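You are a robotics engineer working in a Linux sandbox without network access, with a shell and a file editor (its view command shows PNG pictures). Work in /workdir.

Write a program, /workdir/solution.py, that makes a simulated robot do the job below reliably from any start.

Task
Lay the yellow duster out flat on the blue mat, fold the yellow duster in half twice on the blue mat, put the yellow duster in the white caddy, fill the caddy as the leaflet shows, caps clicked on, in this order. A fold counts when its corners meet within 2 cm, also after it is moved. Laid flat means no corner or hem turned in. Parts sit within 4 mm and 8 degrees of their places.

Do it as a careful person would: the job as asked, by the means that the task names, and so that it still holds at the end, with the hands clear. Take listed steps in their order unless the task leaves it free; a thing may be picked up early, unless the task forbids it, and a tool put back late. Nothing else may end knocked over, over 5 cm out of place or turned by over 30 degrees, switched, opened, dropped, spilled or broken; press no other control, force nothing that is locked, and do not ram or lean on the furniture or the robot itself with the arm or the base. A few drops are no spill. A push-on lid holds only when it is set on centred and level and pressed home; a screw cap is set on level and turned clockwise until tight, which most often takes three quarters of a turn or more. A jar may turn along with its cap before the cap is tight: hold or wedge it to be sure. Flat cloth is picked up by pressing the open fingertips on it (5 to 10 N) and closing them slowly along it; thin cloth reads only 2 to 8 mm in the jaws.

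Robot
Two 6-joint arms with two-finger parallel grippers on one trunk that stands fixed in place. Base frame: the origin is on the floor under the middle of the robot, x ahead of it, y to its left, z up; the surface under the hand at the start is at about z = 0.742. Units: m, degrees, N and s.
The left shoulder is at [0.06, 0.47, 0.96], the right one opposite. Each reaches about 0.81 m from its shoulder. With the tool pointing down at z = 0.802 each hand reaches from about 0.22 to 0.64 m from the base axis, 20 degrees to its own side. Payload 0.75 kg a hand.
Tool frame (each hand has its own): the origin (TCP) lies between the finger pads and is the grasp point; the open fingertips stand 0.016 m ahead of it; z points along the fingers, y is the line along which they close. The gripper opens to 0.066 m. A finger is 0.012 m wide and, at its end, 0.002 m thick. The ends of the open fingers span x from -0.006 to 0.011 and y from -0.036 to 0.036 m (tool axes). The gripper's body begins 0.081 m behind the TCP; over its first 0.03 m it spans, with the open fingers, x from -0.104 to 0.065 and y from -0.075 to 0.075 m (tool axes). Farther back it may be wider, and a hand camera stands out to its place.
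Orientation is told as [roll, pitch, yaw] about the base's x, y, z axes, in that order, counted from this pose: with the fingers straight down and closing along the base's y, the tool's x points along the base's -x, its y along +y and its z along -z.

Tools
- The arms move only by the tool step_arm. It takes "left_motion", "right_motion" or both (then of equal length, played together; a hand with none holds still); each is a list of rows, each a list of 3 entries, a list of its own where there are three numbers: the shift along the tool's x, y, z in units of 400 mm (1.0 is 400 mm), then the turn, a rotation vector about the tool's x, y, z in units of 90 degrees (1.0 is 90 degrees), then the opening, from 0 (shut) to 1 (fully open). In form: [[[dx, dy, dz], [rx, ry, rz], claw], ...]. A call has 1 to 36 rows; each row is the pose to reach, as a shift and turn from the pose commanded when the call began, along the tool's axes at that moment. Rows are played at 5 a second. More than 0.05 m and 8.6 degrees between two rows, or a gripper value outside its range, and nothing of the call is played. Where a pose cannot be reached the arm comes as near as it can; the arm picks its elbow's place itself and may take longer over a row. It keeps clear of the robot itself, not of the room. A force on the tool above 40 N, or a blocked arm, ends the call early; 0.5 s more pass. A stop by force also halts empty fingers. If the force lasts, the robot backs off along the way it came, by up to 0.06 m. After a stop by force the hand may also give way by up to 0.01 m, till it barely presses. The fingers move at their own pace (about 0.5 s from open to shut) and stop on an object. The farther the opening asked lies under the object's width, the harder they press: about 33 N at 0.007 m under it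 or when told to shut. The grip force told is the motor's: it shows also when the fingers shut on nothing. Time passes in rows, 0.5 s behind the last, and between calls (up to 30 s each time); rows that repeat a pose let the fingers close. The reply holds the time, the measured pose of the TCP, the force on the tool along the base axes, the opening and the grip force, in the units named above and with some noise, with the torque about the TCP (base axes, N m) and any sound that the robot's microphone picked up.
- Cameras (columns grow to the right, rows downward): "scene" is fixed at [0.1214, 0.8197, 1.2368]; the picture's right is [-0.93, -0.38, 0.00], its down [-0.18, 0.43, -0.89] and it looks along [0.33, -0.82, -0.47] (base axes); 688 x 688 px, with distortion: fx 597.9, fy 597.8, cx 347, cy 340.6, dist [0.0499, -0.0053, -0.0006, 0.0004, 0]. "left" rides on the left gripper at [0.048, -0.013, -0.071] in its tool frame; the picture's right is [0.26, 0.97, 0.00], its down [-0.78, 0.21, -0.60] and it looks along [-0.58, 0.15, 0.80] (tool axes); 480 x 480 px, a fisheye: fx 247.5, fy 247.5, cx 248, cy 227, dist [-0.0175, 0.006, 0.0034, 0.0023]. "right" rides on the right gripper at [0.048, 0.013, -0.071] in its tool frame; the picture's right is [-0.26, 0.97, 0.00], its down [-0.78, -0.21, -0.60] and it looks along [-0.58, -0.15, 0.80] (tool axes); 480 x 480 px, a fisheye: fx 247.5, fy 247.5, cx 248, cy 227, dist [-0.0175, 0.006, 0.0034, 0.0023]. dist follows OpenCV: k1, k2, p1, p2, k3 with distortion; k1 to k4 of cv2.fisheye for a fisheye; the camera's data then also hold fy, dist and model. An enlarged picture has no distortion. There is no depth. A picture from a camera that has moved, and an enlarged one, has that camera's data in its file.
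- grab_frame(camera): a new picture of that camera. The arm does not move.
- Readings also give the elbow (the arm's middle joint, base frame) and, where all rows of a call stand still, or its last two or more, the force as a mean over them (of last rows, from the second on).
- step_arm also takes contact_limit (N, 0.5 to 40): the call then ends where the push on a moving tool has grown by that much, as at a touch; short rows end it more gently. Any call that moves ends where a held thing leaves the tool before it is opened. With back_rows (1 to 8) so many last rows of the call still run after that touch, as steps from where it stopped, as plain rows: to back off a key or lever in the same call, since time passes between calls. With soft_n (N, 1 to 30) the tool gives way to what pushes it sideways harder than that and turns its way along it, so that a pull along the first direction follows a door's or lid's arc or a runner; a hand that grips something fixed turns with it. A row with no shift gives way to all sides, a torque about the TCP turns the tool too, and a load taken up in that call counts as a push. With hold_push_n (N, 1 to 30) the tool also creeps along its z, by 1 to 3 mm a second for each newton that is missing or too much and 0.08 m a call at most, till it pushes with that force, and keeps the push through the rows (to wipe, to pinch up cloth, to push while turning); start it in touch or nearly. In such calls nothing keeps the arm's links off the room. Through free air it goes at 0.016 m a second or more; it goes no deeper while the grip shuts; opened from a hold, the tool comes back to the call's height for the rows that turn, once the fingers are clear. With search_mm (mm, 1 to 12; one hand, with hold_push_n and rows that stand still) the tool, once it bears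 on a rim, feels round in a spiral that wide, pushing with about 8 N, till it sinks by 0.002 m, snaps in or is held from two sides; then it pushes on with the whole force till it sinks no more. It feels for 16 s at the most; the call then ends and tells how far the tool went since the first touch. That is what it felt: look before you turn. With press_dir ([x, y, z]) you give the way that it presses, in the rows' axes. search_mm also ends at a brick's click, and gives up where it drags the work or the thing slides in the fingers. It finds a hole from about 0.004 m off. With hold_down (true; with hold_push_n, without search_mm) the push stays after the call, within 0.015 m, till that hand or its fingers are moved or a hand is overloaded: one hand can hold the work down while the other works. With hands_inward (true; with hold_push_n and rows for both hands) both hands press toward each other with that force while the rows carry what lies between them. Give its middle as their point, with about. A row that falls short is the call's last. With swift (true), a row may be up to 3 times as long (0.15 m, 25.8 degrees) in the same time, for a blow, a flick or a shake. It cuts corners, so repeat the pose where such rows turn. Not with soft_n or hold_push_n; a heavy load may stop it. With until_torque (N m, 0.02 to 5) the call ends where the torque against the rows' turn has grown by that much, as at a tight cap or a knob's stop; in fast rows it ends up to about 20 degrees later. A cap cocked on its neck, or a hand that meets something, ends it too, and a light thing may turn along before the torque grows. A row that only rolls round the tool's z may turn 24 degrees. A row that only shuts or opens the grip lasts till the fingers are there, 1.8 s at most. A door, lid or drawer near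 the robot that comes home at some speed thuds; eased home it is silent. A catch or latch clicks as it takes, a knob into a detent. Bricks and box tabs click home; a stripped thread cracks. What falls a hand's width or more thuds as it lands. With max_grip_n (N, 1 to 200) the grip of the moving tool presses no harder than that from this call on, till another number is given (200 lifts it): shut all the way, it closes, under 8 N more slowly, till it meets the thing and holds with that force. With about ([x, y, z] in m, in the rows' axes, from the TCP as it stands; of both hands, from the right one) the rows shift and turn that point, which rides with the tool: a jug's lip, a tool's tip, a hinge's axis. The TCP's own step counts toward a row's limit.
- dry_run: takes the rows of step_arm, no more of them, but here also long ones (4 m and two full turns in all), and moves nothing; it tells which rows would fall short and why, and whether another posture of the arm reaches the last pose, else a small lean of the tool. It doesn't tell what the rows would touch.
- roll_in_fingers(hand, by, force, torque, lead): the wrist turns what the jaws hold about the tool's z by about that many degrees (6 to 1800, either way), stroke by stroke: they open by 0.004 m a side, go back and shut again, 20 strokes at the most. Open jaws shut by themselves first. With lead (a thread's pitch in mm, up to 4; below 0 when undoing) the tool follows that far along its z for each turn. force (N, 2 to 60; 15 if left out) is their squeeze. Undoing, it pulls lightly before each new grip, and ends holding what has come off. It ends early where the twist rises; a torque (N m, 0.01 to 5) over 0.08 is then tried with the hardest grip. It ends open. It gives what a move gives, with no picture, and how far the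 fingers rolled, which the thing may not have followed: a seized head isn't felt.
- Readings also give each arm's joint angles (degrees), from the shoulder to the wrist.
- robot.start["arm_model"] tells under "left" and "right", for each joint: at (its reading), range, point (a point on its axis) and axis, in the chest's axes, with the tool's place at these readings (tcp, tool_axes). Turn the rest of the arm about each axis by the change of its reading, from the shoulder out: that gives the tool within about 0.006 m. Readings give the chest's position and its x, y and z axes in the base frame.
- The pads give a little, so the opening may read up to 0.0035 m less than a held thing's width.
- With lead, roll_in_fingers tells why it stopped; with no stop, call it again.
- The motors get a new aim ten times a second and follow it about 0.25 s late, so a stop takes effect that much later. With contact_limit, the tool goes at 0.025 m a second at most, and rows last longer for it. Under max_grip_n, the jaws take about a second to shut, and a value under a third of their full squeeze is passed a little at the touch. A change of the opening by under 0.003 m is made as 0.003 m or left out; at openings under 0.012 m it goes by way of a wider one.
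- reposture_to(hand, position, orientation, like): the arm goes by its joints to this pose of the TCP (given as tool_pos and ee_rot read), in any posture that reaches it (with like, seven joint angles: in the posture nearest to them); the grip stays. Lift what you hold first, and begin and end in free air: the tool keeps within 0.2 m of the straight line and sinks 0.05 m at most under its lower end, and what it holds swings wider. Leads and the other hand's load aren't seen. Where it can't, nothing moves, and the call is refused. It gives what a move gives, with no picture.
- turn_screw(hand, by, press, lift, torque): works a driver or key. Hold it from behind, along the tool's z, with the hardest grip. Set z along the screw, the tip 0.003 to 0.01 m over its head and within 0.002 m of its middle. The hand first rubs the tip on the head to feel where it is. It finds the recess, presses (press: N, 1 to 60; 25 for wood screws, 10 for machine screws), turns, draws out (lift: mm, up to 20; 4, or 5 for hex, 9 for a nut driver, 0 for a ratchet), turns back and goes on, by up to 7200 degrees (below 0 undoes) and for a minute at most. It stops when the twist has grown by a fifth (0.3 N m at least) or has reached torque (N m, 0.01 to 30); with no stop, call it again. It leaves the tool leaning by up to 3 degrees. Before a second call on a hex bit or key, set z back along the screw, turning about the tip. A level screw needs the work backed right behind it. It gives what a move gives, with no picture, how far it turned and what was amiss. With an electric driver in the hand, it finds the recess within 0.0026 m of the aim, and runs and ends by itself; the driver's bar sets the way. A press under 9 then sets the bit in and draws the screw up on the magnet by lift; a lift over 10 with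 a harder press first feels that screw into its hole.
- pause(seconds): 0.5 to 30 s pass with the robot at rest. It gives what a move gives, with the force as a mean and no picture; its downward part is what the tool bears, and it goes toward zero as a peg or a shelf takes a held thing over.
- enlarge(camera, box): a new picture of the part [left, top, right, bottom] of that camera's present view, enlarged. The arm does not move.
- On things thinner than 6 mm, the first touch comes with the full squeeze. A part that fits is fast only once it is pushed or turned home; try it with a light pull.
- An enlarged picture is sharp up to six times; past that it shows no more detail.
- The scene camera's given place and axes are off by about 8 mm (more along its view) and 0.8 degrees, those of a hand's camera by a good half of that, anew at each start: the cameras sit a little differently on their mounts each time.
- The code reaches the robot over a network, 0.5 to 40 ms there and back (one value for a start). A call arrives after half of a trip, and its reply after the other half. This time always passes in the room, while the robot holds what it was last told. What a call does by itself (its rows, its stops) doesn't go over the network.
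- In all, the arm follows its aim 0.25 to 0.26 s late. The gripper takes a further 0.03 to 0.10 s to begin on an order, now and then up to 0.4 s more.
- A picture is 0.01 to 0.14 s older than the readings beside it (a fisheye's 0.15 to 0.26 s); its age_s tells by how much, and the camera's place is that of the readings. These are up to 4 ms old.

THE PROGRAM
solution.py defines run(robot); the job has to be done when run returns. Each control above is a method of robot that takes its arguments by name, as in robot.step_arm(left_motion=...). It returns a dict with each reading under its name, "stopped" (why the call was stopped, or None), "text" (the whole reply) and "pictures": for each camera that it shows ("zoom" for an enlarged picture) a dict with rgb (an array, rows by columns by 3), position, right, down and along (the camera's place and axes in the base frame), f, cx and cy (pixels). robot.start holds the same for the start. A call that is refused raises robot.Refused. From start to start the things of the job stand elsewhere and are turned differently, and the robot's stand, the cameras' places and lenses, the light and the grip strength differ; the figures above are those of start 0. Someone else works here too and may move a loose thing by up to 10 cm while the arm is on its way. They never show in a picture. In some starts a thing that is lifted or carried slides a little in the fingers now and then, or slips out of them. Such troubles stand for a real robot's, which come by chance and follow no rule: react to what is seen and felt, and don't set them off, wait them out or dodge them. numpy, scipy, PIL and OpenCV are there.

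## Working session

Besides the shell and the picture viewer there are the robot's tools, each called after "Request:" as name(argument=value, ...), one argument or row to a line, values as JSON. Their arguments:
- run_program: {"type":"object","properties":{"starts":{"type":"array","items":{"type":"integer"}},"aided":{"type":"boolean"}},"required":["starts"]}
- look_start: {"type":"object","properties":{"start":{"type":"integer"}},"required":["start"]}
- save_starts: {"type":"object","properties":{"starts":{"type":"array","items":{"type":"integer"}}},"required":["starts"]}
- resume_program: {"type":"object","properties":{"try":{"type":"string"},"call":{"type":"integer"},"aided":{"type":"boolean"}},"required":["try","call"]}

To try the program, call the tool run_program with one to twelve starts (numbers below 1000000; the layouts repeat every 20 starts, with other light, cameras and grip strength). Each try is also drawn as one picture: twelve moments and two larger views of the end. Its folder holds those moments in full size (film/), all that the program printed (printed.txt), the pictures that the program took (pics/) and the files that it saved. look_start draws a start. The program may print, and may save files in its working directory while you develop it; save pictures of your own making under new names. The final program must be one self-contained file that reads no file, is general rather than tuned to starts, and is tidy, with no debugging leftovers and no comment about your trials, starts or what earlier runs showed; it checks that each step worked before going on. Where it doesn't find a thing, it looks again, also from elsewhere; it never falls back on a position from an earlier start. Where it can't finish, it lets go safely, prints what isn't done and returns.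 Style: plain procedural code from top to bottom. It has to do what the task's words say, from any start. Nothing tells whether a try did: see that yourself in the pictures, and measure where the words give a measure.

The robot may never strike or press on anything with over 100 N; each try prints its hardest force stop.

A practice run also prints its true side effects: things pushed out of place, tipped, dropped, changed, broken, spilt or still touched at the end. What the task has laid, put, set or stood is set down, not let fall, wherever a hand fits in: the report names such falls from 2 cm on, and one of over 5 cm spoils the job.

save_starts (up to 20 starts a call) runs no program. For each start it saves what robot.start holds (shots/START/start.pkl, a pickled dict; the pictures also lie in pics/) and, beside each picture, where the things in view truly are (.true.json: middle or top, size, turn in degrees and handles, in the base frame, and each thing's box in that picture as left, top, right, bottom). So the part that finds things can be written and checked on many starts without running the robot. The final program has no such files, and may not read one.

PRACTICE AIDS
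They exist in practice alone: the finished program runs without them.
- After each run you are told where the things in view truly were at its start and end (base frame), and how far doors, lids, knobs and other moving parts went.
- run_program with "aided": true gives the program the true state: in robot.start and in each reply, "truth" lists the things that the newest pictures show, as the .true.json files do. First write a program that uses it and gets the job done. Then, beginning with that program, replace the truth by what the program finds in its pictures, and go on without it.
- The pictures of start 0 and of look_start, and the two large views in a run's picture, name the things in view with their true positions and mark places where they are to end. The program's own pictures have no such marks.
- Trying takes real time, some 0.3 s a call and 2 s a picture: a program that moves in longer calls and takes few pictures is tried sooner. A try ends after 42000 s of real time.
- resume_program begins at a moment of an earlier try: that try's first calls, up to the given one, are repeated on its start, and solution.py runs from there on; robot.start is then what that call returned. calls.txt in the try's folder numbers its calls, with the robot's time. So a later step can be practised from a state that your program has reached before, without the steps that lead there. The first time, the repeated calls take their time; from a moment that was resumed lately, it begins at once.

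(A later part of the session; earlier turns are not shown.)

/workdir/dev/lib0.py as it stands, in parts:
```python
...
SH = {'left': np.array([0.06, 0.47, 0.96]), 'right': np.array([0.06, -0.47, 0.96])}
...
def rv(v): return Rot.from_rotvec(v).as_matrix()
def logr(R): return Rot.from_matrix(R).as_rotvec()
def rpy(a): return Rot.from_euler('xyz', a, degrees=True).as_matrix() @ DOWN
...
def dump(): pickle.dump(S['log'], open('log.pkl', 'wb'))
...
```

View /workdir/v/a.png

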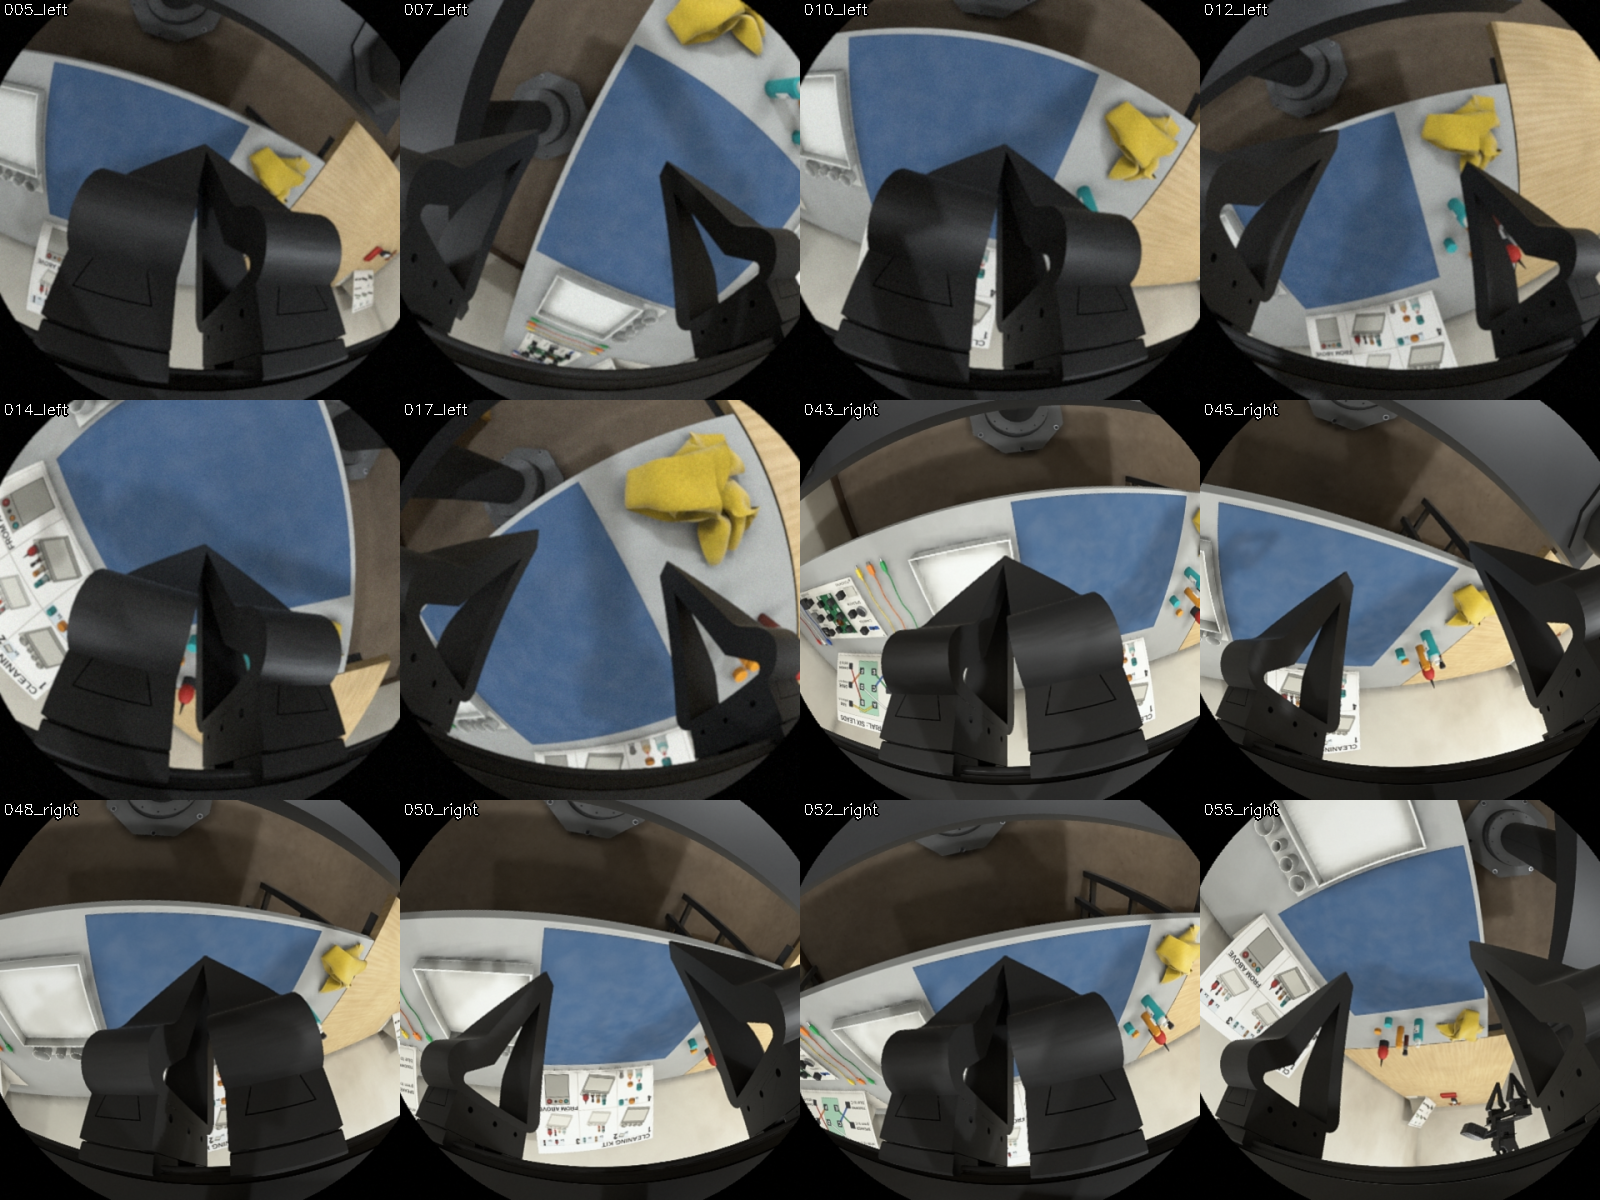

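```bash
cd /workdir; cat > dev/cam0.py <<'EOF'
import numpy as np, cv2, pickle
from scipy.spatial.transform import Rotation as Rot
from scipy.optimize import least_squares
from scipy import ndimage as ndi
from lib0 import *
def camR(p):
    R=np.array([p['right'],p['down'],p['along']]).T
    u,_,v=np.linalg.svd(R); return u@v
def rays(p,uv):
    uv=np.asarray(uv,float).reshape(-1,1,2)
    K=np.array([[p['f'],0,p['cx']],[0,p.get('fy',p['f']),p['cy']],[0,0,1]])
    if p.get('model')=='fisheye':
        d=(uv[:,0]-[p['cx'],p['cy']])/[p['f'],p['fy']]; r=np.maximum(np.linalg.norm(d,axis=1),1e-9); k=p['dist']; t=r.copy()
        for _ in range(8): t=r/(1+k[0]*t**2+k[1]*t**4+k[2]*t**6+k[3]*t**8)
        return np.c_[d*(np.sin(t)/r)[:,None],np.cos(t)]
    n=cv2.undistortPoints(uv,K,np.array(p.get('dist',np.zeros(5)),float))[:,0]
    n=np.c_[n,np.ones(len(n))]; return n/np.linalg.norm(n,axis=1)[:,None]
def proj(p,X):
    if p.get('model')=='fisheye':
        r=np.maximum(np.hypot(X[:,0],X[:,1]),1e-9); t=np.arctan2(r,X[:,2]); k=p['dist']
        td=t*(1+k[0]*t**2+k[1]*t**4+k[2]*t**6+k[3]*t**8)
        return X[:,:2]*(td/r)[:,None]*[p['f'],p['fy']]+[p['cx'],p['cy']]
    x,y=X[:,0]/X[:,2],X[:,1]/X[:,2]; k=p.get('dist',np.zeros(5)); r2=x*x+y*y; s=1+k[0]*r2+k[1]*r2**2+k[4]*r2**3
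    return np.c_[(x*s+2*k[2]*x*y+k[3]*(r2+2*x*x))*p['f']+p['cx'],(y*s+k[2]*(r2+2*y*y)+2*k[3]*x*y)*p.get('fy',p['f'])+p['cy']]
def mat_edges(p):
    im=p['rgb'].astype(np.float32); hsv=cv2.cvtColor(cv2.GaussianBlur(p['rgb'],(0,0),1),cv2.COLOR_RGB2HSV)
    m=((hsv[...,0]>98)&(hsv[...,0]<122)&(hsv[...,1]>70)&(hsv[...,2]>45)).astype(np.uint8)
    m=cv2.morphologyEx(m,cv2.MORPH_OPEN,np.ones((3,3)))
    cs,_=cv2.findContours(m,cv2.RETR_EXTERNAL,cv2.CHAIN_APPROX_NONE)
    cs=[c[:,0] for c in cs if cv2.contourArea(c)>600]
    if not cs: return np.zeros((0,2))
    P=np.vstack(cs)[::2].astype(float)
    g=cv2.GaussianBlur(m.astype(np.float32),(0,0),2.5); gy,gx=np.gradient(g)
    i=P.astype(int); n=-np.c_[gx[i[:,1],i[:,0]],gy[i[:,1],i[:,0]]]; n/=np.linalg.norm(n,axis=1)[:,None]+1e-9
    s=np.arange(-4,4.6,0.5); Q=P[:,None]+n[:,None]*s[None,:,None]
    prof=np.stack([ndi.map_coordinates(im[...,c],[Q[...,1],Q[...,0]],order=1) for c in range(3)],-1)
    a=prof[:,:2].mean(1); b=prof[:,-2:].mean(1)
    ok=(b[:,0]>a[:,0]+35)&(np.ptp(b,axis=1)<0.25*b.max(1))
    w=np.clip((prof[...,0]-a[:,:1])/(b[:,:1]-a[:,:1]+1e-6),0,1)
    off=s[-1]+0.25-w.sum(1)*0.5
    return (P+n*off[:,None])[ok]
def mat_lines(mat):
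    hx,hy=0.218,0.213
    C=np.array(mat)+np.array([[-hx,-hy,0],[hx,-hy,0],[hx,hy,0],[-hx,hy,0]])
    return [(C[i],C[(i+1)%4]) for i in range(4)]
def line_res(r,pos,R,lines):
    d=r@R.T; out=[]
    for a,b in lines:
        n=np.cross(a-pos,b-pos); n/=np.linalg.norm(n); out.append(d@n)
    return np.array(out)
def fit_pose(p,mat):
    uv=mat_edges(p); r=rays(p,uv); L=mat_lines(mat); R0=camR(p); p0=p['position']
    def res(x):
        e=line_res(r,p0+x[:3],rv(x[3:])@R0,L); k=np.abs(e).argmin(0); return e[k,np.arange(len(k))]*p['f'],k
    x=np.zeros(6)
    for sc in (15,4,1,0.5):
        s=least_squares(lambda x:np.r_[res(x)[0],x[:3]/0.03*sc,x[3:]/0.2*sc],x,loss='cauchy',f_scale=sc); x=s.x
    e,k=res(x); inl=np.abs(e)<1
    cov=np.linalg.inv(s.jac.T@s.jac)
    return p0+x[:3],rv(x[3:])@R0,[int((inl&(k==j)).sum()) for j in range(4)],e[inl].std(),np.sqrt(np.diag(cov)),r[inl],k[inl]
EOF
cat > dev/an1.py <<'EOF'
from cam0 import *
import json
out={}
for s in (0,1,4,8):
    log=pickle.load(open(f'../runs/003_start{s}/log.pkl','rb'))
    mat=[t for t in json.load(open(f'../shots/{s}/pics/000_scene.true.json'))['things'] if t['name']=='blue mat'][0]['top']
    out[s]=[]
    for e in log:
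        if e['kind']!='pic': continue
        h=e['cam']; p=e['pictures'][h]
        pos,R,cnt,sd,sig,r,k=fit_pose(p,mat)
        if h=='scene': print('scene',(pos-p['position'])*1000,np.degrees(logr(R@camR(p).T)),cnt,sd); continue
        rd=e['reading']; tp=np.array(rd[h+'_tool_pos']); tR=rpy(rd[h+'_ee_rot'])
        dR=R@camR(p).T
        ttrue=pos+dR@(tp-p['position'])
        out[s].append(dict(h=h,rd=rd,pos=pos,R=R,cnt=cnt,sig=sig,r=r,k=k,mat=mat,cp=p['position'],cR=camR(p),cmd=e['cmd']))
        if s in (0,1) and sig[:3].max()<0.004: print(s,h,'tcp err',np.round((ttrue-tp)*1000,1),'rot(tool)',np.round(np.degrees(tR.T@logr(dR)),1),cnt,round(sd,2),np.round(sig[:3].max()*1000,1),np.round(rd[h+'_joint angles']))
pickle.dump(out,open('cal1.pkl','wb'))
EOF
cd dev; python3 an1.py
```

```text
scene [-0.3201 -9.27   -6.2247] [ 0.6786 -0.4765 -0.3485] [55, 60, 137, 68] 0.15648497301232453
0 left tcp err [-3.6 -7.3 -0.6] rot(tool) [ 2.2 -0.9  2.2] [38, 81, 25, 114] 0.14 1.8 [ 51.  35.   0.  66.  -4.  60. 109.]
0 left tcp err [-1.  -8.2 -4.5] rot(tool) [ 0.7 -2.6  1.3] [54, 53, 88, 119] 0.13 3.0 [58.  6.  0. 82.  0. 94. 59.]
0 left tcp err [-0.6 -7.5  0.7] rot(tool) [-0.8 -2.6  2.1] [56, 35, 96, 72] 0.11 2.0 [ 51. -10.   0. 108.  -3.  61.  16.]
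0 left tcp err [-1.1 -5.8 -2.3] rot(tool) [-2.3 -1.8  1.6] [60, 71, 57, 71] 0.15 2.0 [ 41.  19.   0.  62.   3.  87. -24.]
0 left tcp err [-1.2 -7.8 -2.3] rot(tool) [-1.  -2.7  1.5] [79, 31, 99, 51] 0.11 2.1 [48. 24.  0. 54.  0. 94. 19.]
0 left tcp err [-0.  -6.7 -3.2] rot(tool) [-2.  -2.3  1.8] [64, 43, 86, 66] 0.13 1.9 [ 54.  -4.   0.  99.   0.  78. -12.]
0 left tcp err [-2.3 -6.6 -3.3] rot(tool) [-2.1 -2.   1.6] [88, 59, 53, 73] 0.14 1.8 [ 58.  31.   0.  52.  -0.  87. -12.]
0 left tcp err [ 1.3 -5.5 -4.6] rot(tool) [-2.5 -1.6  1.4] [78, 23, 98, 93] 0.13 1.9 [ 47.   0.   0.  98.  -1.  89. -28.]
0 left tcp err [-2.4 -8.  -2. ] rot(tool) [-0.1 -2.6  2.3] [57, 29, 102, 148] 0.12 3.5 [65. 12.  0. 84. -2. 66. 39.]
0 left tcp err [-0.6 -5.8 -2.5] rot(tool) [-0.5 -3.1  1.9] [29, 93, 87, 145] 0.14 0.9 [ 50.  12.   0. 100.  -0.  67.  24.]
0 left tcp err [-1.  -7.1 -2.3] rot(tool) [ 1.9 -1.9  1.8] [67, 41, 30, 80] 0.13 3.5 [55. -1.  0. 91.  4. 80. 88.]
0 left tcp err [-1.6 -7.1 -3.9] rot(tool) [-0.  -3.   1.4] [48, 76, 69, 129] 0.14 1.9 [62. 16.  0. 71. -0. 92. 39.]
0 left tcp err [-1.6 -6.2 -1.5] rot(tool) [-2.4 -1.5  2.1] [28, 74, 48, 107] 0.13 1.3 [ 49.  17.   0.  86.   0.  62. -33.]
0 left tcp err [-1.2 -5.5 -1. ] rot(tool) [-1.7 -2.7  2.3] [39, 86, 98, 60] 0.15 1.4 [37.  8.  0. 91.  2. 68. -3.]
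0 right tcp err [-3.5 -1.7  4.6] rot(tool) [ 0.1  1.  -0.9] [22, 48, 44, 92] 0.15 2.5 [ 61.  10.   0.  97.  -2.  64. 104.]
0 right tcp err [ 3.6 -4.6  5.7] rot(tool) [-0.8 -1.1 -0.4] [36, 71, 71, 82] 0.15 1.7 [ 59.  26.   0.  60.  -3.  81. -24.]
0 right tcp err [-0.1 -2.6  5.7] rot(tool) [-1.  -0.2 -0.9] [110, 5, 60, 77] 0.14 2.0 [45. 11.  0. 79. -2. 82. 17.]
0 right tcp err [ 4.  -4.8  5.9] rot(tool) [-0.9 -1.  -0.6] [83, 47, 75, 114] 0.13 1.4 [ 62.  19.   0.  82.   0.  72. -17.]
0 right tcp err [ 2.5 -2.5  5.2] rot(tool) [-0.7 -1.2 -0.6] [107, 67, 45, 91] 0.13 3.4 [ 39.  21.   0.  70.  -3.  79. -32.]
0 right tcp err [ 2.1 -5.8  5.1] rot(tool) [-0.5 -0.9 -0.4] [106, 46, 18, 93] 0.14 1.5 [ 51.  16.   0.  98.   4.  52. -10.]
0 right tcp err [-1.1 -4.   3.2] rot(tool) [-0.8 -1.  -0.5] [83, 80, 41, 59] 0.15 1.8 [37. 10.  0. 83. -0. 71. -8.]
0 right tcp err [ 0.6 -4.1  5.3] rot(tool) [-1.1 -0.3 -0.9] [110, 26, 52, 85] 0.13 2.0 [51. 17.  0. 71.  1. 82. 15.]
0 right tcp err [ 3.9 -2.1  6. ] rot(tool) [-0.3 -1.4 -0.7] [97, 76, 94, 83] 0.13 1.1 [ 45.  36.   0.  57.   0.  83. -50.]
0 right tcp err [ 2.  -6.6  5.9] rot(tool) [-1.  -0.3 -0.5] [108, 22, 33, 157] 0.18 2.8 [63. 25.  0. 81.  5. 61. 23.]
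0 right tcp err [ 0.8 -5.9  4.6] rot(tool) [-0.8 -0.5 -0.1] [93, 74, 66, 66] 0.13 0.8 [56. 19.  0. 90. -6. 50.  8.]
0 right tcp err [ 2.5 -8.   4.9] rot(tool) [-1.1 -0.4 -0.6] [72, 66, 44, 110] 0.14 2.3 [65. 22.  0. 70.  6. 66. 21.]
0 right tcp err [ 0.8 -6.5  5.1] rot(tool) [-1.  -0.6 -0.4] [94, 76, 77, 43] 0.13 1.2 [53. 22.  0. 76.  2. 63.  8.]
0 right tcp err [ 5.1 -4.1  5.2] rot(tool) [-0.1 -1.4 -0.3] [10, 75, 55, 95] 0.12 2.1 [ 57.  -5.   0. 102.   1.  61. -51.]
0 right tcp err [ 0.8 -1.7  4.5] rot(tool) [-0.8 -0.9 -0.9] [80, 72, 34, 53] 0.15 3.0 [ 48.   6.   0. 110.   0.  67.   5.]
scene [ 6.7367 -7.0489  0.3251] [-0.4824  0.2994  0.0877] [76, 46, 81, 47] 0.24960912616198366
1 left tcp err [ 7.7 -0.2  3.1] rot(tool) [-1.3  1.2  0.6] [82, 32, 99, 122] 0.16 1.5 [ 38.  26.   0.  73.   2.  97. -39.]
1 left tcp err [-1.7  1.7  2.7] rot(tool) [-0.6 -1.9  1.5] [40, 64, 35, 116] 0.13 2.0 [37. 36.  0. 56.  2. 76. 92.]
1 left tcp err [7.  0.7 4.3] rot(tool) [-1.6  0.8  0.8] [46, 85, 102, 45] 0.18 1.3 [ 20.  26.   0.  84.   2.  89. -23.]
1 left tcp err [6.7 0.4 7.2] rot(tool) [-2.2 -0.6  1.3] [62, 10, 4, 118] 0.18 2.8 [ 36.  -6.   0. 112.   1.  82.  24.]
1 left tcp err [4.7 2.7 6. ] rot(tool) [-1.8 -0.4  2. ] [13, 69, 80, 118] 0.15 1.9 [ 37. -21.   0. 133.   0.  57.  26.]
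1 left tcp err [ 1.8 -0.2  7.2] rot(tool) [-1.7 -0.4  2.3] [56, 0, 56, 151] 0.14 3.8 [ 41.  -8.   0. 127.  -4.  43.  34.]
1 left tcp err [7.3 0.6 4.8] rot(tool) [-1.7 -1.4  0.5] [16, 71, 80, 28] 0.18 2.9 [ 40.  -7.   0.  98.  -2. 104.  25.]
1 left tcp err [7.6 1.  5.6] rot(tool) [-1.   1.2  0.6] [0, 71, 86, 93] 0.14 3.0 [ 46.  22.   0.  68.  -0.  92. -41.]
1 left tcp err [6.  0.6 2.9] rot(tool) [-1.6  0.7  0.8] [76, 44, 92, 119] 0.14 2.5 [ 49.  31.   0.  57.  -1. 100. -26.]
1 left tcp err [5.1 1.7 6.5] rot(tool) [-2.1 -0.4  1.3] [62, 8, 53, 122] 0.17 2.2 [26. 13.  0. 89. -1. 84. 12.]
1 left tcp err [1.7 2.5 4.7] rot(tool) [-1.6 -0.   1.8] [45, 45, 96, 68] 0.14 1.8 [40. 25.  0. 84. -6. 55. -2.]
1 left tcp err [4.9 1.5 4.2] rot(tool) [-1.8 -0.7  2. ] [36, 77, 95, 121] 0.16 1.7 [ 36. -12.   0. 109.  -4.  65.  17.]
1 right tcp err [-5.2 -1.6  7.7] rot(tool) [-1.9 -0.9 -2.7] [81, 16, 58, 142] 0.11 2.2 [68. 35.  0. 64.  5. 64. 25.]
1 right tcp err [-2.7 -2.4  3.4] rot(tool) [-0.4 -2.  -3.2] [110, 43, 77, 60] 0.13 1.8 [ 45.  25.   0.  55.  -0.  89. -39.]
1 right tcp err [ 1.4 -1.1  6.5] rot(tool) [ 0.4 -1.8 -2.7] [119, 65, 53, 75] 0.13 2.0 [ 52.  24.   0.  81.   4.  60. -64.]
1 right tcp err [-5.6 -1.3  4.2] rot(tool) [-2.  -1.3 -2.7] [90, 37, 47, 111] 0.1 2.4 [60. 13.  0. 85.  1. 60. 23.]
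1 right tcp err [-3.3 -0.5  6.1] rot(tool) [-1.7 -1.6 -2.9] [83, 21, 68, 94] 0.11 1.6 [64. 25.  0. 75.  1. 73.  4.]
1 right tcp err [-6.6  0.9  5.1] rot(tool) [-2.1 -1.1 -3.1] [68, 68, 27, 106] 0.1 2.5 [52. 32.  0. 55. -0. 90. 17.]
1 right tcp err [-4.7  4.7  5.1] rot(tool) [-2.2 -0.8 -3.4] [85, 79, 33, 56] 0.12 2.7 [60. 32.  0. 72. -0. 93. 29.]
1 right tcp err [-6.8  0.2  3.4] rot(tool) [-1.5 -1.3 -2.9] [95, 10, 53, 89] 0.14 2.8 [44.  7.  0. 84.  6. 70. 14.]
1 right tcp err [-6.1 -0.4  3.3] rot(tool) [-1.4 -1.7 -2.9] [88, 51, 38, 73] 0.12 3.0 [47. 20.  0. 69. -2. 79. -7.]
scene [-0.7061 -9.7644 -3.7475] [ 0.6923  0.1818 -0.6816] [87, 51, 54, 66] 0.12434608896135342
scene [ 16.3308 -32.2427 -21.5789] [1.6995 0.0692 1.139 ] [79, 49, 110, 69] 0.26921684741314056
```

```bash
cd /workdir/dev; cat > kin0.py <<'EOF'
from lib0 import *
def fk(h,q,geo=(0.06,0.30,0.30,0.2)):
    # q: 6 angles in rad (waist, shoulder, elbow, roll, pitch, twist); returns p,R,axes,points
    sg=-1 if h=='left' else 1
    R=rv([0,0,sg*q[0]]); p=SH[h].copy(); ax=[np.array([0,0,sg*1.])]; pts=[p.copy()]
    ax.append(R[:,1]); pts.append(p.copy()); R=R@rv([0,q[1],0]); p=p+R@[geo[0],0,geo[1]]
    ax.append(R[:,1]); pts.append(p.copy()); R=R@rv([0,q[2]-np.pi/2,0]); p=p+R@[geo[2],0,0]
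    ax.append(sg*R[:,0]); pts.append(p.copy()); R=R@rv([sg*q[3],0,0])
    ax.append(R[:,1]); pts.append(p.copy()); R=R@rv([0,q[4],0])
    ax.append(sg*R[:,0]); pts.append(p.copy()); R=R@rv([sg*q[5],0,0])
    p=p+R@[geo[3],0,0]
    return p,R@np.array([[0,0,1],[0,1,0],[-1,0,0.]]).T.T@np.eye(3),np.array(ax),np.array(pts)
def q6(rd,h): return np.radians(np.delete(rd[h+'_joint angles'],2))
if __name__=='__main__':
    D=pickle.load(open('cal1.pkl','rb'))
    for s in D:
        E=[]
        for d in D[s]:
            h=d['h']; p,R,_,_=fk(h,q6(d['rd'],h))
            tR=rpy(d['rd'][h+'_ee_rot'])
            E.append(np.r_[(p-d['rd'][h+'_tool_pos'])*1000,np.degrees(logr(R.T@tR)),tR.T@(d['cp']-d['rd'][h+'_tool_pos'])*1000,np.degrees(logr(tR.T@d['cR']))])
        E=np.array(E)
        for sl in (slice(0,16),slice(16,32)): print(s,E[sl].mean(0).round(2),'\n ',E[sl].std(0).round(2))
EOF
python3 kin0.py
```

```text
0 [  0.24  -0.35  -0.36   0.    -0.04  -0.04  48.55 -12.57 -70.46 -31.13 -24.02  72.39] 
  [0.22 0.21 0.3  0.04 0.05 0.06 0.34 0.3  0.19 0.05 0.03 0.04]
0 [  0.24   0.28  -0.4    0.    -0.05   0.05  48.55  12.83 -71.13 -25.63 -33.34 100.76] 
  [0.27 0.23 0.39 0.04 0.05 0.06 0.23 0.33 0.11 0.04 0.04 0.04]
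1 [  0.34  -0.2   -0.37   0.01  -0.04  -0.04  48.4  -13.26 -70.2  -31.19 -23.98  72.51] 
  [0.2  0.28 0.3  0.04 0.05 0.06 0.46 0.39 0.2  0.03 0.05 0.04]
1 [  0.14   0.42  -0.43   0.02  -0.04   0.04  47.97  12.03 -71.09 -25.71 -33.41 100.87] 
  [0.28 0.23 0.35 0.04 0.05 0.05 0.37 0.28 0.18 0.05 0.05 0.03]
4 [  0.14  -0.3   -0.3   -0.02  -0.05  -0.05  47.57 -13.07 -70.17 -31.15 -24.08  72.45] 
  [0.28 0.24 0.27 0.04 0.05 0.05 0.39 0.39 0.25 0.06 0.04 0.04]
4 [  0.29   0.22  -0.35  -0.    -0.04   0.02  47.39  12.32 -70.98 -25.6  -33.42 100.83] 
  [0.25 0.27 0.26 0.04 0.04 0.04 0.43 0.41 0.2  0.04 0.06 0.04]
8 [  0.26  -0.25  -0.36  -0.01  -0.05  -0.04  47.87 -12.18 -70.23 -31.19 -23.99  72.44] 
  [0.18 0.23 0.31 0.05 0.06 0.04 0.45 0.29 0.16 0.04 0.04 0.04]
8 [  0.29   0.27  -0.27   0.    -0.06   0.03  47.75  13.46 -70.95 -25.7  -33.4  100.78] 
  [0.23 0.26 0.3  0.04 0.04 0.05 0.36 0.26 0.17 0.06 0.03 0.03]
```

```bash
cd /workdir/dev; cat > an2.py <<'EOF'
from cam0 import *
from kin0 import *
import sys
D=pickle.load(open('cal1.pkl','rb'))
def grav(h,q):
    p,R,ax,pts=fk(h,q)
    ms=[(0.8,(pts[1]+pts[2])/2,2),(0.7,(pts[2]+pts[3])/2,3),(0.9,pts[4]+0.07*R[:,2]-0.01*R[:,0],6)]
    t=np.zeros(6)
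    for m,c,n in ms:
        for j in range(n): t[j]+=ax[j]@np.cross(c-pts[j],[0,0,-9.81*m])
    return t
def qfix(h,rd):
    q=q6(rd,h); tp=np.array(rd[h+'_tool_pos']); tR=rpy(rd[h+'_ee_rot'])
    return q
def model(x,d,mode):
    h=d['h']; q=d['q']; g=d['g']
    dq=x[:6].copy()
    if mode>=1: dq+=x[12:18]*g
    if mode>=2: dq+=x[18:24]*np.tanh(g/0.05)
    p0,R0,_,_=fk(h,q); p1,R1,_,_=fk(h,q+dq)
    cp=R0.T@(d['cp']-p0); cR=R0.T@d['cR']
    return p1+R1@(cp+x[6:9]),R1@rv(x[9:12])@cR,p1-p0
for s in D:
  for h in HANDS:
    ds=[d for d in D[s] if d['h']==h and sum(d['cnt'])>120]
    for d in ds: d['q']=qfix(h,d['rd']); d['g']=grav(h,d['q']); d['L']=mat_lines(d['mat'])
    for mode in (0,1,2):
        def res(x,pr=True):
            o=[]
            for d in ds:
                p,R,_=model(x,d,mode); e=line_res(d['r'][::4],p,R,d['L']); k=d['k'][::4]; o.append(e[k,np.arange(len(k))]*247)
            return np.concatenate(o+([x[:6]/0.03,x[6:9]/0.004,x[9:12]/0.01,x[12:18]/0.02,x[18:]/0.02] if pr else []))
        r=least_squares(res,np.zeros(24),loss='soft_l1'); x=r.x
        print(s,h,mode,'rms %.2f'%res(x,False).std(),'off',np.degrees(x[:6]).round(1),'cam',(x[6:9]*1000).round(1),np.degrees(x[9:12]).round(1),'k',np.degrees(x[13:17]).round(2),'b',np.degrees(x[19:23]).round(2),'tcp',(np.mean([model(x,d,mode)[2] for d in ds],0)*1000).round(1))
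EOF
time python3 an2.py
```

```text
0 left 0 rms 0.46 off [ 0.7  0.6 -0.5 -1.1 -1.8 -0.7] cam [ 3.4 -1.9 -0.5] [-0.4 -0.6  0.2] k [0. 0. 0. 0.] b [0. 0. 0. 0.] tcp [ 4.  -7.8 -1.1]
0 left 1 rms 0.43 off [ 0.7 -0.3 -1.  -1.1 -2.1 -0.7] cam [ 1.9 -2.3  0.2] [-0.5 -0.4  0.2] k [ 0.06  0.31  0.02 -0.32] b [0. 0. 0. 0.] tcp [ 2.7 -6.4 -0.7]
0 left 2 rms 0.41 off [ 0.7 -0.1 -0.4 -1.1 -2.  -0.7] cam [ 2.1 -2.2  0.1] [-0.5 -0.4  0.2] k [0.06 0.16 0.27 0.27] b [-0.06 -0.16 -0.02 -0.14] tcp [ 2.9 -6.7 -0.7]
0 right 0 rms 0.45 off [-0.6  0.5 -0.2  1.3 -0.5 -1.5] cam [ 2.8 -2.9 -9.5] [ 0.2 -0.2 -0.1] k [0. 0. 0. 0.] b [0. 0. 0. 0.] tcp [ 2.3  1.9 -2.7]
0 right 1 rms 0.40 off [-0.6  0.9 -1.2  1.3 -0.6 -1.5] cam [  3.   -2.8 -11.5] [ 0.2 -0.2 -0.1] k [-0.02  0.28  0.4  -1.05] b [0. 0. 0. 0.] tcp [ 2.6  2.4 -4.6]
0 right 2 rms 0.39 off [-0.5  0.5 -0.4  1.3 -1.6 -1.4] cam [  2.8  -2.9 -10.8] [ 0.2 -0.2 -0.1] k [-0.02  0.14 -0.57 -1.16] b [ 0.23 -0.18  0.09  1.05] tcp [ 2.2  2.3 -4.1]
1 left 0 rms 0.77 off [ 0.4  1.2 -1.1 -1.7  0.4 -0.4] cam [ 1.4  1.1 -8.3] [-0.3 -0.4  0.2] k [0. 0. 0. 0.] b [0. 0. 0. 0.] tcp [ 4.7 -0.3 -2.6]
1 left 1 rms 0.70 off [ 0.4  1.9  0.1 -1.7  1.1 -0.5] cam [ 2.7  1.3 -7.3] [-0.3 -0.6  0.1] k [-0.03 -0.61 -0.29  0.74] b [0. 0. 0. 0.] tcp [ 6.1 -1.5 -0.9]
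1 left 2 rms 0.67 off [ 0.4  1.4  0.2 -1.7  1.  -0.5] cam [ 2.5  1.  -8. ] [-0.3 -0.5  0.1] k [-0.04 -0.63  0.03 -0.41] b [ 0.53  0.1  -0.03  0.19] tcp [ 6.3 -1.3 -1.5]
1 right 0 rms 0.59 off [-0.1  0.5 -1.4  1.3  0.1 -3.3] cam [ 6.6  1.4 -5.2] [-0.1 -0.3 -0.2] k [0. 0. 0. 0.] b [0. 0. 0. 0.] tcp [0.2 6.5 3.9]
1 right 1 rms 0.49 off [-0.   0.5 -4.   1.2  0.3 -3.1] cam [ 5.5  1.2 -4.9] [-0.2 -0.4 -0.2] k [-0.02  0.72  2.94 -1.22] b [0. 0. 0. 0.] tcp [-0.7  5.9  3.8]
1 right 2 rms 0.47 off [-0.   0.4 -3.3  1.2  0.3 -3.1] cam [ 5.7  1.  -5.4] [-0.2 -0.4 -0.2] k [-0.03  0.78  0.46 -1.33] b [ 0.18 -0.84  0.22 -0.01] tcp [-0.6  6.   3.3]
4 left 0 rms 0.56 off [-0.7  0.8 -0.6  1.1  0.5 -1. ] cam [-5.7  1.4 -1.5] [ 0.1 -0.1  0.1] k [0. 0. 0. 0.] b [0. 0. 0. 0.] tcp [ 1.7  0.2 -3. ]
4 left 1 rms 0.52 off [-0.6  1.2 -1.7  1.1  0.2 -1. ] cam [-5.1  1.6 -3.2] [ 0.  -0.1  0.1] k [-0.04  0.34 -2.18 -0.78] b [0. 0. 0. 0.] tcp [ 2.2 -0.5 -4.7]
4 left 2 rms 0.46 off [-0.6  0.8 -1.3  1.1  0.2 -1. ] cam [-5.5  1.5 -2.8] [-0.  -0.   0.1] k [-0.04  0.39 -5.73  0.04] b [ 0.34 -0.51  0.28 -0.15] tcp [ 2.  -0.3 -4.3]
4 right 0 rms 0.52 off [ 1.1  0.1 -0.  -1.9 -1.1  1.9] cam [-10.3   1.    7.7] [ 0.  -0.1  0.2] k [0. 0. 0. 0.] b [0. 0. 0. 0.] tcp [ 0.5  4.5 -0.3]
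4 right 1 rms 0.46 off [ 1.   0.5  1.7 -1.9 -0.8  1.9] cam [-10.1   1.2   6.8] [ 0.  -0.2  0.2] k [-0.   -0.59  0.77  0.29] b [0. 0. 0. 0.] tcp [ 1.2  5.1 -0.7]
4 right 2 rms 0.44 off [ 1.   0.4  1.6 -1.9 -0.9  2. ] cam [-10.1   1.4   6.3] [ 0.  -0.1  0.2] k [-0.01 -0.7   1.01  1.05] b [ 0.16  0.58 -0.03 -0.13] tcp [ 1.5  5.  -1.2]
8 left 0 rms 0.44 off [ 0.5  1.  -0.8 -1.9  0.6 -1.4] cam [-1.7  1.8 -3.4] [-0.2  0.  -0. ] k [0. 0. 0. 0.] b [0. 0. 0. 0.] tcp [ 2.8 -0.5 -3.9]
8 left 1 rms 0.40 off [ 0.5  1.6 -2.  -2.   0.8 -1.4] cam [-0.9  2.  -4.3] [-0.2 -0.  -0. ] k [-0.06  0.26 -0.3  -0.35] b [0. 0. 0. 0.] tcp [ 3.3 -1.1 -4.6]
8 left 2 rms 0.39 off [ 0.5  1.1 -1.4 -2.   0.8 -1.4] cam [-1.  2. -4.] [-0.2 -0.1 -0. ] k [-0.05  0.24 -0.56 -0.39] b [ 0.44 -0.54  0.05  0.02] tcp [ 3.1 -1.  -4.4]
8 right 0 rms 0.48 off [-0.8  1.2 -0.9  1.8  0.4 -1.5] cam [-4.5 -0.8 -4.8] [ 0.2 -0.5 -0.2] k [0. 0. 0. 0.] b [0. 0. 0. 0.] tcp [ 2.8  2.  -3.7]
8 right 1 rms 0.42 off [-0.8  0.1 -0.4  1.8  0.2 -1.5] cam [-5.3 -1.1 -0.2] [ 0.2 -0.3 -0.1] k [ 0.05 -0.02 -0.16  1.26] b [0. 0. 0. 0.] tcp [ 0.9  0.2 -0.2]
8 right 2 rms 0.40 off [-0.9 -0.  -0.4  1.8 -0.  -1.4] cam [-5.4 -0.8  0.1] [ 0.2 -0.3 -0.2] k [0.03 0.09 0.66 0.52] b [-0.   -0.17 -0.09  0.23] tcp [ 0.6 -0.3 -0.2]
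real	0m29.966s
user	0m52.749s
sys	0m0.172s
```

```bash
cd /workdir/dev; cat >> kin0.py <<'EOF'
def ik(h,p,R,like=None):
    sg=-1 if h=='left' else 1
    w=p-0.2*R[:,2]-SH[h]; yaw=np.arctan2(w[1],w[0]); r=np.hypot(w[0],w[1]); d=np.hypot(r,w[2])
    a,b=np.hypot(0.06,0.3),0.3; off=np.arctan2(0.06,0.3)
    A=np.arccos(np.clip((a*a+d*d-b*b)/(2*a*d),-1,1)); B=np.arccos(np.clip((a*a+b*b-d*d)/(2*a*b),-1,1))
    q2=np.arctan2(r,w[2])-A-off; q3=np.pi-B+off
    M=(rv([0,0,yaw])@rv([0,q2+q3-np.pi/2,0])).T@R@np.array([[0,0,1],[0,1,0],[-1,0,0.]]).T
    e=Rot.from_matrix(M).as_euler('XYX')
    sols=[np.array([sg*yaw,q2,q3,sg*e[0],e[1],sg*e[2]]),np.array([sg*yaw,q2,q3,sg*e[0]+np.pi,-e[1],sg*e[2]+np.pi])]
    sols=[(s+np.pi)%(2*np.pi)-np.pi for s in sols]
    if like is None: return min(sols,key=lambda s:abs(s[3]))
    return min(sols,key=lambda s:np.abs(s-like).sum())
def grav(h,q):
    p,R,ax,pts=fk(h,q)
    ms=[(0.8,(pts[1]+pts[2])/2,2),(0.7,(pts[2]+pts[3])/2,3),(0.9,pts[4]+0.07*R[:,2]-0.01*R[:,0],6)]
    t=np.zeros(6)
    for m,c,n in ms:
        for j in range(n): t[j]+=ax[j]@np.cross(c-pts[j],[0,0,-9.81*m])
    return t
EOF
cat > an3.py <<'EOF'
from kin0 import *
for s in (0,1,4,8):
    log=[e for e in pickle.load(open(f'../runs/003_start{s}/log.pkl','rb')) if e['kind']=='move']
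    for h in HANDS:
        rows=[]
        for a,b in zip(log[:-1],log[1:]):
            if np.allclose(a['cmd'][h][0],b['cmd'][h][0]): continue
            qm=ik(h,np.array(b[h+'_tool_pos']),rpy(b[h+'_ee_rot'])); qc=ik(h,*b['cmd'][h])
            pa,Ra=a['cmd'][h]; pb,Rb=b['cmd'][h]
            qp=ik(h,pb+(pa-pb)*0.2,Rb@rv(0.2*logr(Rb.T@Ra)))
            rows.append((np.degrees(qm-qc),np.degrees(qc-qp),grav(h,qm),np.degrees(qm-q6(b,h))))
        E,Dq,G,C=map(np.array,zip(*rows))
        o=[]
        for j in range(6):
            ok=np.abs(Dq[:,j])>0.6
            if ok.sum()<4: o.append('--'); continue
            A=np.c_[G[:,j],np.sign(Dq[:,j])] if j in(1,2,4) else np.sign(Dq[:,j])[:,None]
            c=np.linalg.lstsq(A[ok],E[ok,j],rcond=None)[0]
            o.append(f'{c.round(2)} sd {(E[ok,j]-A[ok]@c).std():.2f}')
        print(s,h,' | '.join(o))
        if s==0 and h=='left':
            for r in rows: print('  e',r[0].round(2),'d',r[1].round(1),'g',r[2][[1,2,4]].round(2))
EOF
python3 an3.py
```

```text
0 left [-0.24] sd 0.15 | [ 0.14 -0.59] sd 0.17 | [ 0.14 -0.47] sd 0.21 | [-0.18] sd 0.12 | [ 0.46 -0.07] sd 0.15 | [-0.38] sd 0.18
  e [0.09 1.03 0.03 0.11 0.13 0.33] d [-3.3 -1.3  4.2  0.1 -3.1 -8.1] g [3.81 3.65 0.08]
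  e [-0.07  0.38  1.09  0.24 -0.02 -0.14] d [  4.3  11.7 -16.1  -4.8   1.2  22.4] g [8.13 3.78 0.17]
  e [-0.27  1.62  0.07 -0.01 -0.01  0.46] d [ 2.7 -4.9  0.9 -0.6  8.3 -8.6] g [5.43 3.7  0.02]
  e [ 0.43  1.21 -0.04 -0.46  0.28  0.42] d [ -2.7  -2.6   4.9   1.6  -7.2 -10.1] g [4.12 3.95 0.3 ]
  e [ 0.11  0.67  0.3  -0.03  0.34  0.05] d [ -1.3   7.  -12.1   0.3   6.9  -6.6] g [6.85 3.84 0.22]
  e [-0.26  0.28  1.27  0.22 -0.09 -0.36] d [ 1.4  1.4 -2.1 -0.2  1.9  8.5] g [7.22 3.77 0.16]
  e [-0.2   1.26  0.17  0.06 -0.09  0.57] d [ 1.5 -5.1  6.9  0.  -1.8 -6. ] g [4.54 3.84 0.17]
  e [ 0.43  0.14  0.97 -0.11 -0.11 -0.35] d [-2.5  1.3 -2.   0.6  4.   7.3] g [ 4.82  3.67 -0.01]
  e [-0.35  0.51  0.87 -0.16  0.3   0.3 ] d [  1.5   7.6 -10.8   0.8  -0.6  -9.2] g [7.86 3.84 0.19]
  e [ 0.07  0.98  0.03  0.01  0.49 -0.4 ] d [-2.8 -5.8  8.1 -0.4 -2.8  7.3] g [4.5  3.8  0.22]
  e [-0.37  0.24  1.01  0.05 -0.12  0.51] d [ 0.9  1.2 -1.9 -1.3  5.  -9.9] g [ 4.85  3.63 -0.  ]
  e [-0.07  0.3   1.16  0.17 -0.05 -0.41] d [ 4.   3.3 -3.7 -3.7 -4.2 15. ] g [6.28 3.9  0.25]
  e [-0.09 -0.09  0.05  0.1   0.32  0.11] d [-3.1  1.   2.4 -0.3  0.  -3. ] g [5.88 3.49 0.09]
  e [-0.36  1.22  1.19  0.12  0.01 -0.64] d [ 1.6 -2.1 -3.  -0.5  2.6 14. ] g [4.86 3.78 0.1 ]
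  e [-0.35  0.23  1.22  0.19 -0.08  0.29] d [ 1.4  3.7 -4.6 -1.4  2.5 -9.8] g [6.54 3.75 0.08]
  e [ 0.35  0.56 -0.04 -0.41  0.12  0.75] d [ -3.2   0.9   2.2   2.   -5.6 -15.8] g [6.65 3.82 0.23]
  e [ 0.19  1.51  0.31 -0.22 -0.08 -0.3 ] d [-2.5 -1.6  0.4  0.5  1.5  6. ] g [5.85 3.85 0.22]
  e [ 0.38  1.04  0.2  -0.   -0.14 -0.05] d [-3.4 -3.1  3.9 -0.6  2.  -0.2] g [3.81 3.65 0.08]
0 right [-0.15] sd 0.15 | [ 0.13 -0.68] sd 0.18 | [ 0.22 -0.56] sd 0.27 | [-0.17] sd 0.16 | [-0.17 -0.09] sd 0.26 | [-0.22] sd 0.17
1 left [-0.24] sd 0.14 | [ 0.14 -0.67] sd 0.20 | [ 0.19 -0.51] sd 0.32 | [-0.11] sd 0.14 | [-0.44 -0.14] sd 0.23 | [-0.39] sd 0.20
1 right [-0.17] sd 0.16 | [ 0.14 -0.71] sd 0.13 | [ 0.18 -0.44] sd 0.26 | [-0.16] sd 0.12 | [ 0.7  -0.17] sd 0.27 | [-0.47] sd 0.14
4 left [-0.23] sd 0.17 | [ 0.15 -0.56] sd 0.18 | [ 0.15 -0.54] sd 0.24 | [-0.13] sd 0.11 | [ 0.73 -0.12] sd 0.22 | [-0.34] sd 0.20
4 right [-0.23] sd 0.16 | [ 0.14 -0.61] sd 0.18 | [ 0.21 -0.38] sd 0.29 | [-0.08] sd 0.09 | [ 0.08 -0.24] sd 0.23 | [-0.27] sd 0.18
8 left [-0.28] sd 0.16 | [ 0.15 -0.57] sd 0.33 | [ 0.16 -0.44] sd 0.39 | [-0.26] sd 0.13 | [ 0.64 -0.12] sd 0.26 | [-0.32] sd 0.25
8 right [-0.19] sd 0.26 | [ 0.17 -0.68] sd 0.21 | [ 0.15 -0.52] sd 0.25 | [-0.] sd 0.21 | [ 0.97 -0.16] sd 0.29 | [-0.29] sd 0.36
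```

```bash
cd /workdir/dev; cat > an4.py <<'EOF'
from cam0 import *
rows=[]
for h in HANDS:
  for st in (0,1):
    row=[]
    for s in (0,4):
        log=pickle.load(open(f'../runs/003_start{s}/log.pkl','rb'))
        ims=[e['pictures'][h]['rgb'] for e in log if e['kind']=='pic' and e['cam']==h and (e['reading'][h+'_grip_width']>0.03)==st]
        print(h,st,[e['reading'][h+'_grip_width'] for e in log if e['kind']=='pic' and e['cam']==h and (e['reading'][h+'_grip_width']>0.03)==st])
        m=np.median(np.array(ims),0).astype(np.uint8)
        m=(255*(m/255.)**0.6).astype(np.uint8)
        c=cv2.resize(m[130:290,80:400],None,fx=3,fy=3,interpolation=cv2.INTER_CUBIC)
        p=[e['pictures'][h] for e in log if e['kind']=='pic' and e['cam']==h][0]; rd=[e['reading'] for e in log if e['kind']=='pic' and e['cam']==h][0]
        tR=rpy(rd[h+'_ee_rot']); tp=np.array(rd[h+'_tool_pos'])
        X=np.array([[x,y,z] for x in (-0.006,0.006) for y in ((-0.033,0.033) if st else (0,)) for z in (0,0.016)])
        for u in proj(p,(X@tR.T+tp-p['position'])@camR(p)): cv2.circle(c,(int((u[0]-80+.5)*3),int((u[1]-130+.5)*3)),3,(255,0,0),-1)
        row.append(c)
    rows.append(np.hstack(row))
cv2.imwrite('../v/a.png',np.vstack(rows)[...,::-1])
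EOF
python3 an4.py
```

```text
left 0 [0.0, 0.0, 0.0, 0.0, 0.0, 0.0, 0.0, 0.0]
left 0 [0.0, 0.0, 0.0, 0.0, 0.0, 0.0, 0.0, 0.0]
left 1 [0.0658, 0.066, 0.066, 0.066, 0.066, 0.066, 0.066, 0.066]
left 1 [0.0659, 0.0659, 0.0659, 0.0659, 0.0659, 0.0659, 0.0659, 0.0659]
right 0 [0.0, 0.0, 0.0, 0.0, 0.0, 0.0, 0.0, 0.0]
right 0 [0.0, 0.0, 0.0, 0.0, 0.0, 0.0, 0.0, 0.0]
right 1 [0.066, 0.066, 0.066, 0.066, 0.066, 0.066, 0.066, 0.0658]
right 1 [0.0659, 0.0659, 0.0659, 0.0655, 0.0659, 0.0659, 0.0659, 0.0659]
```

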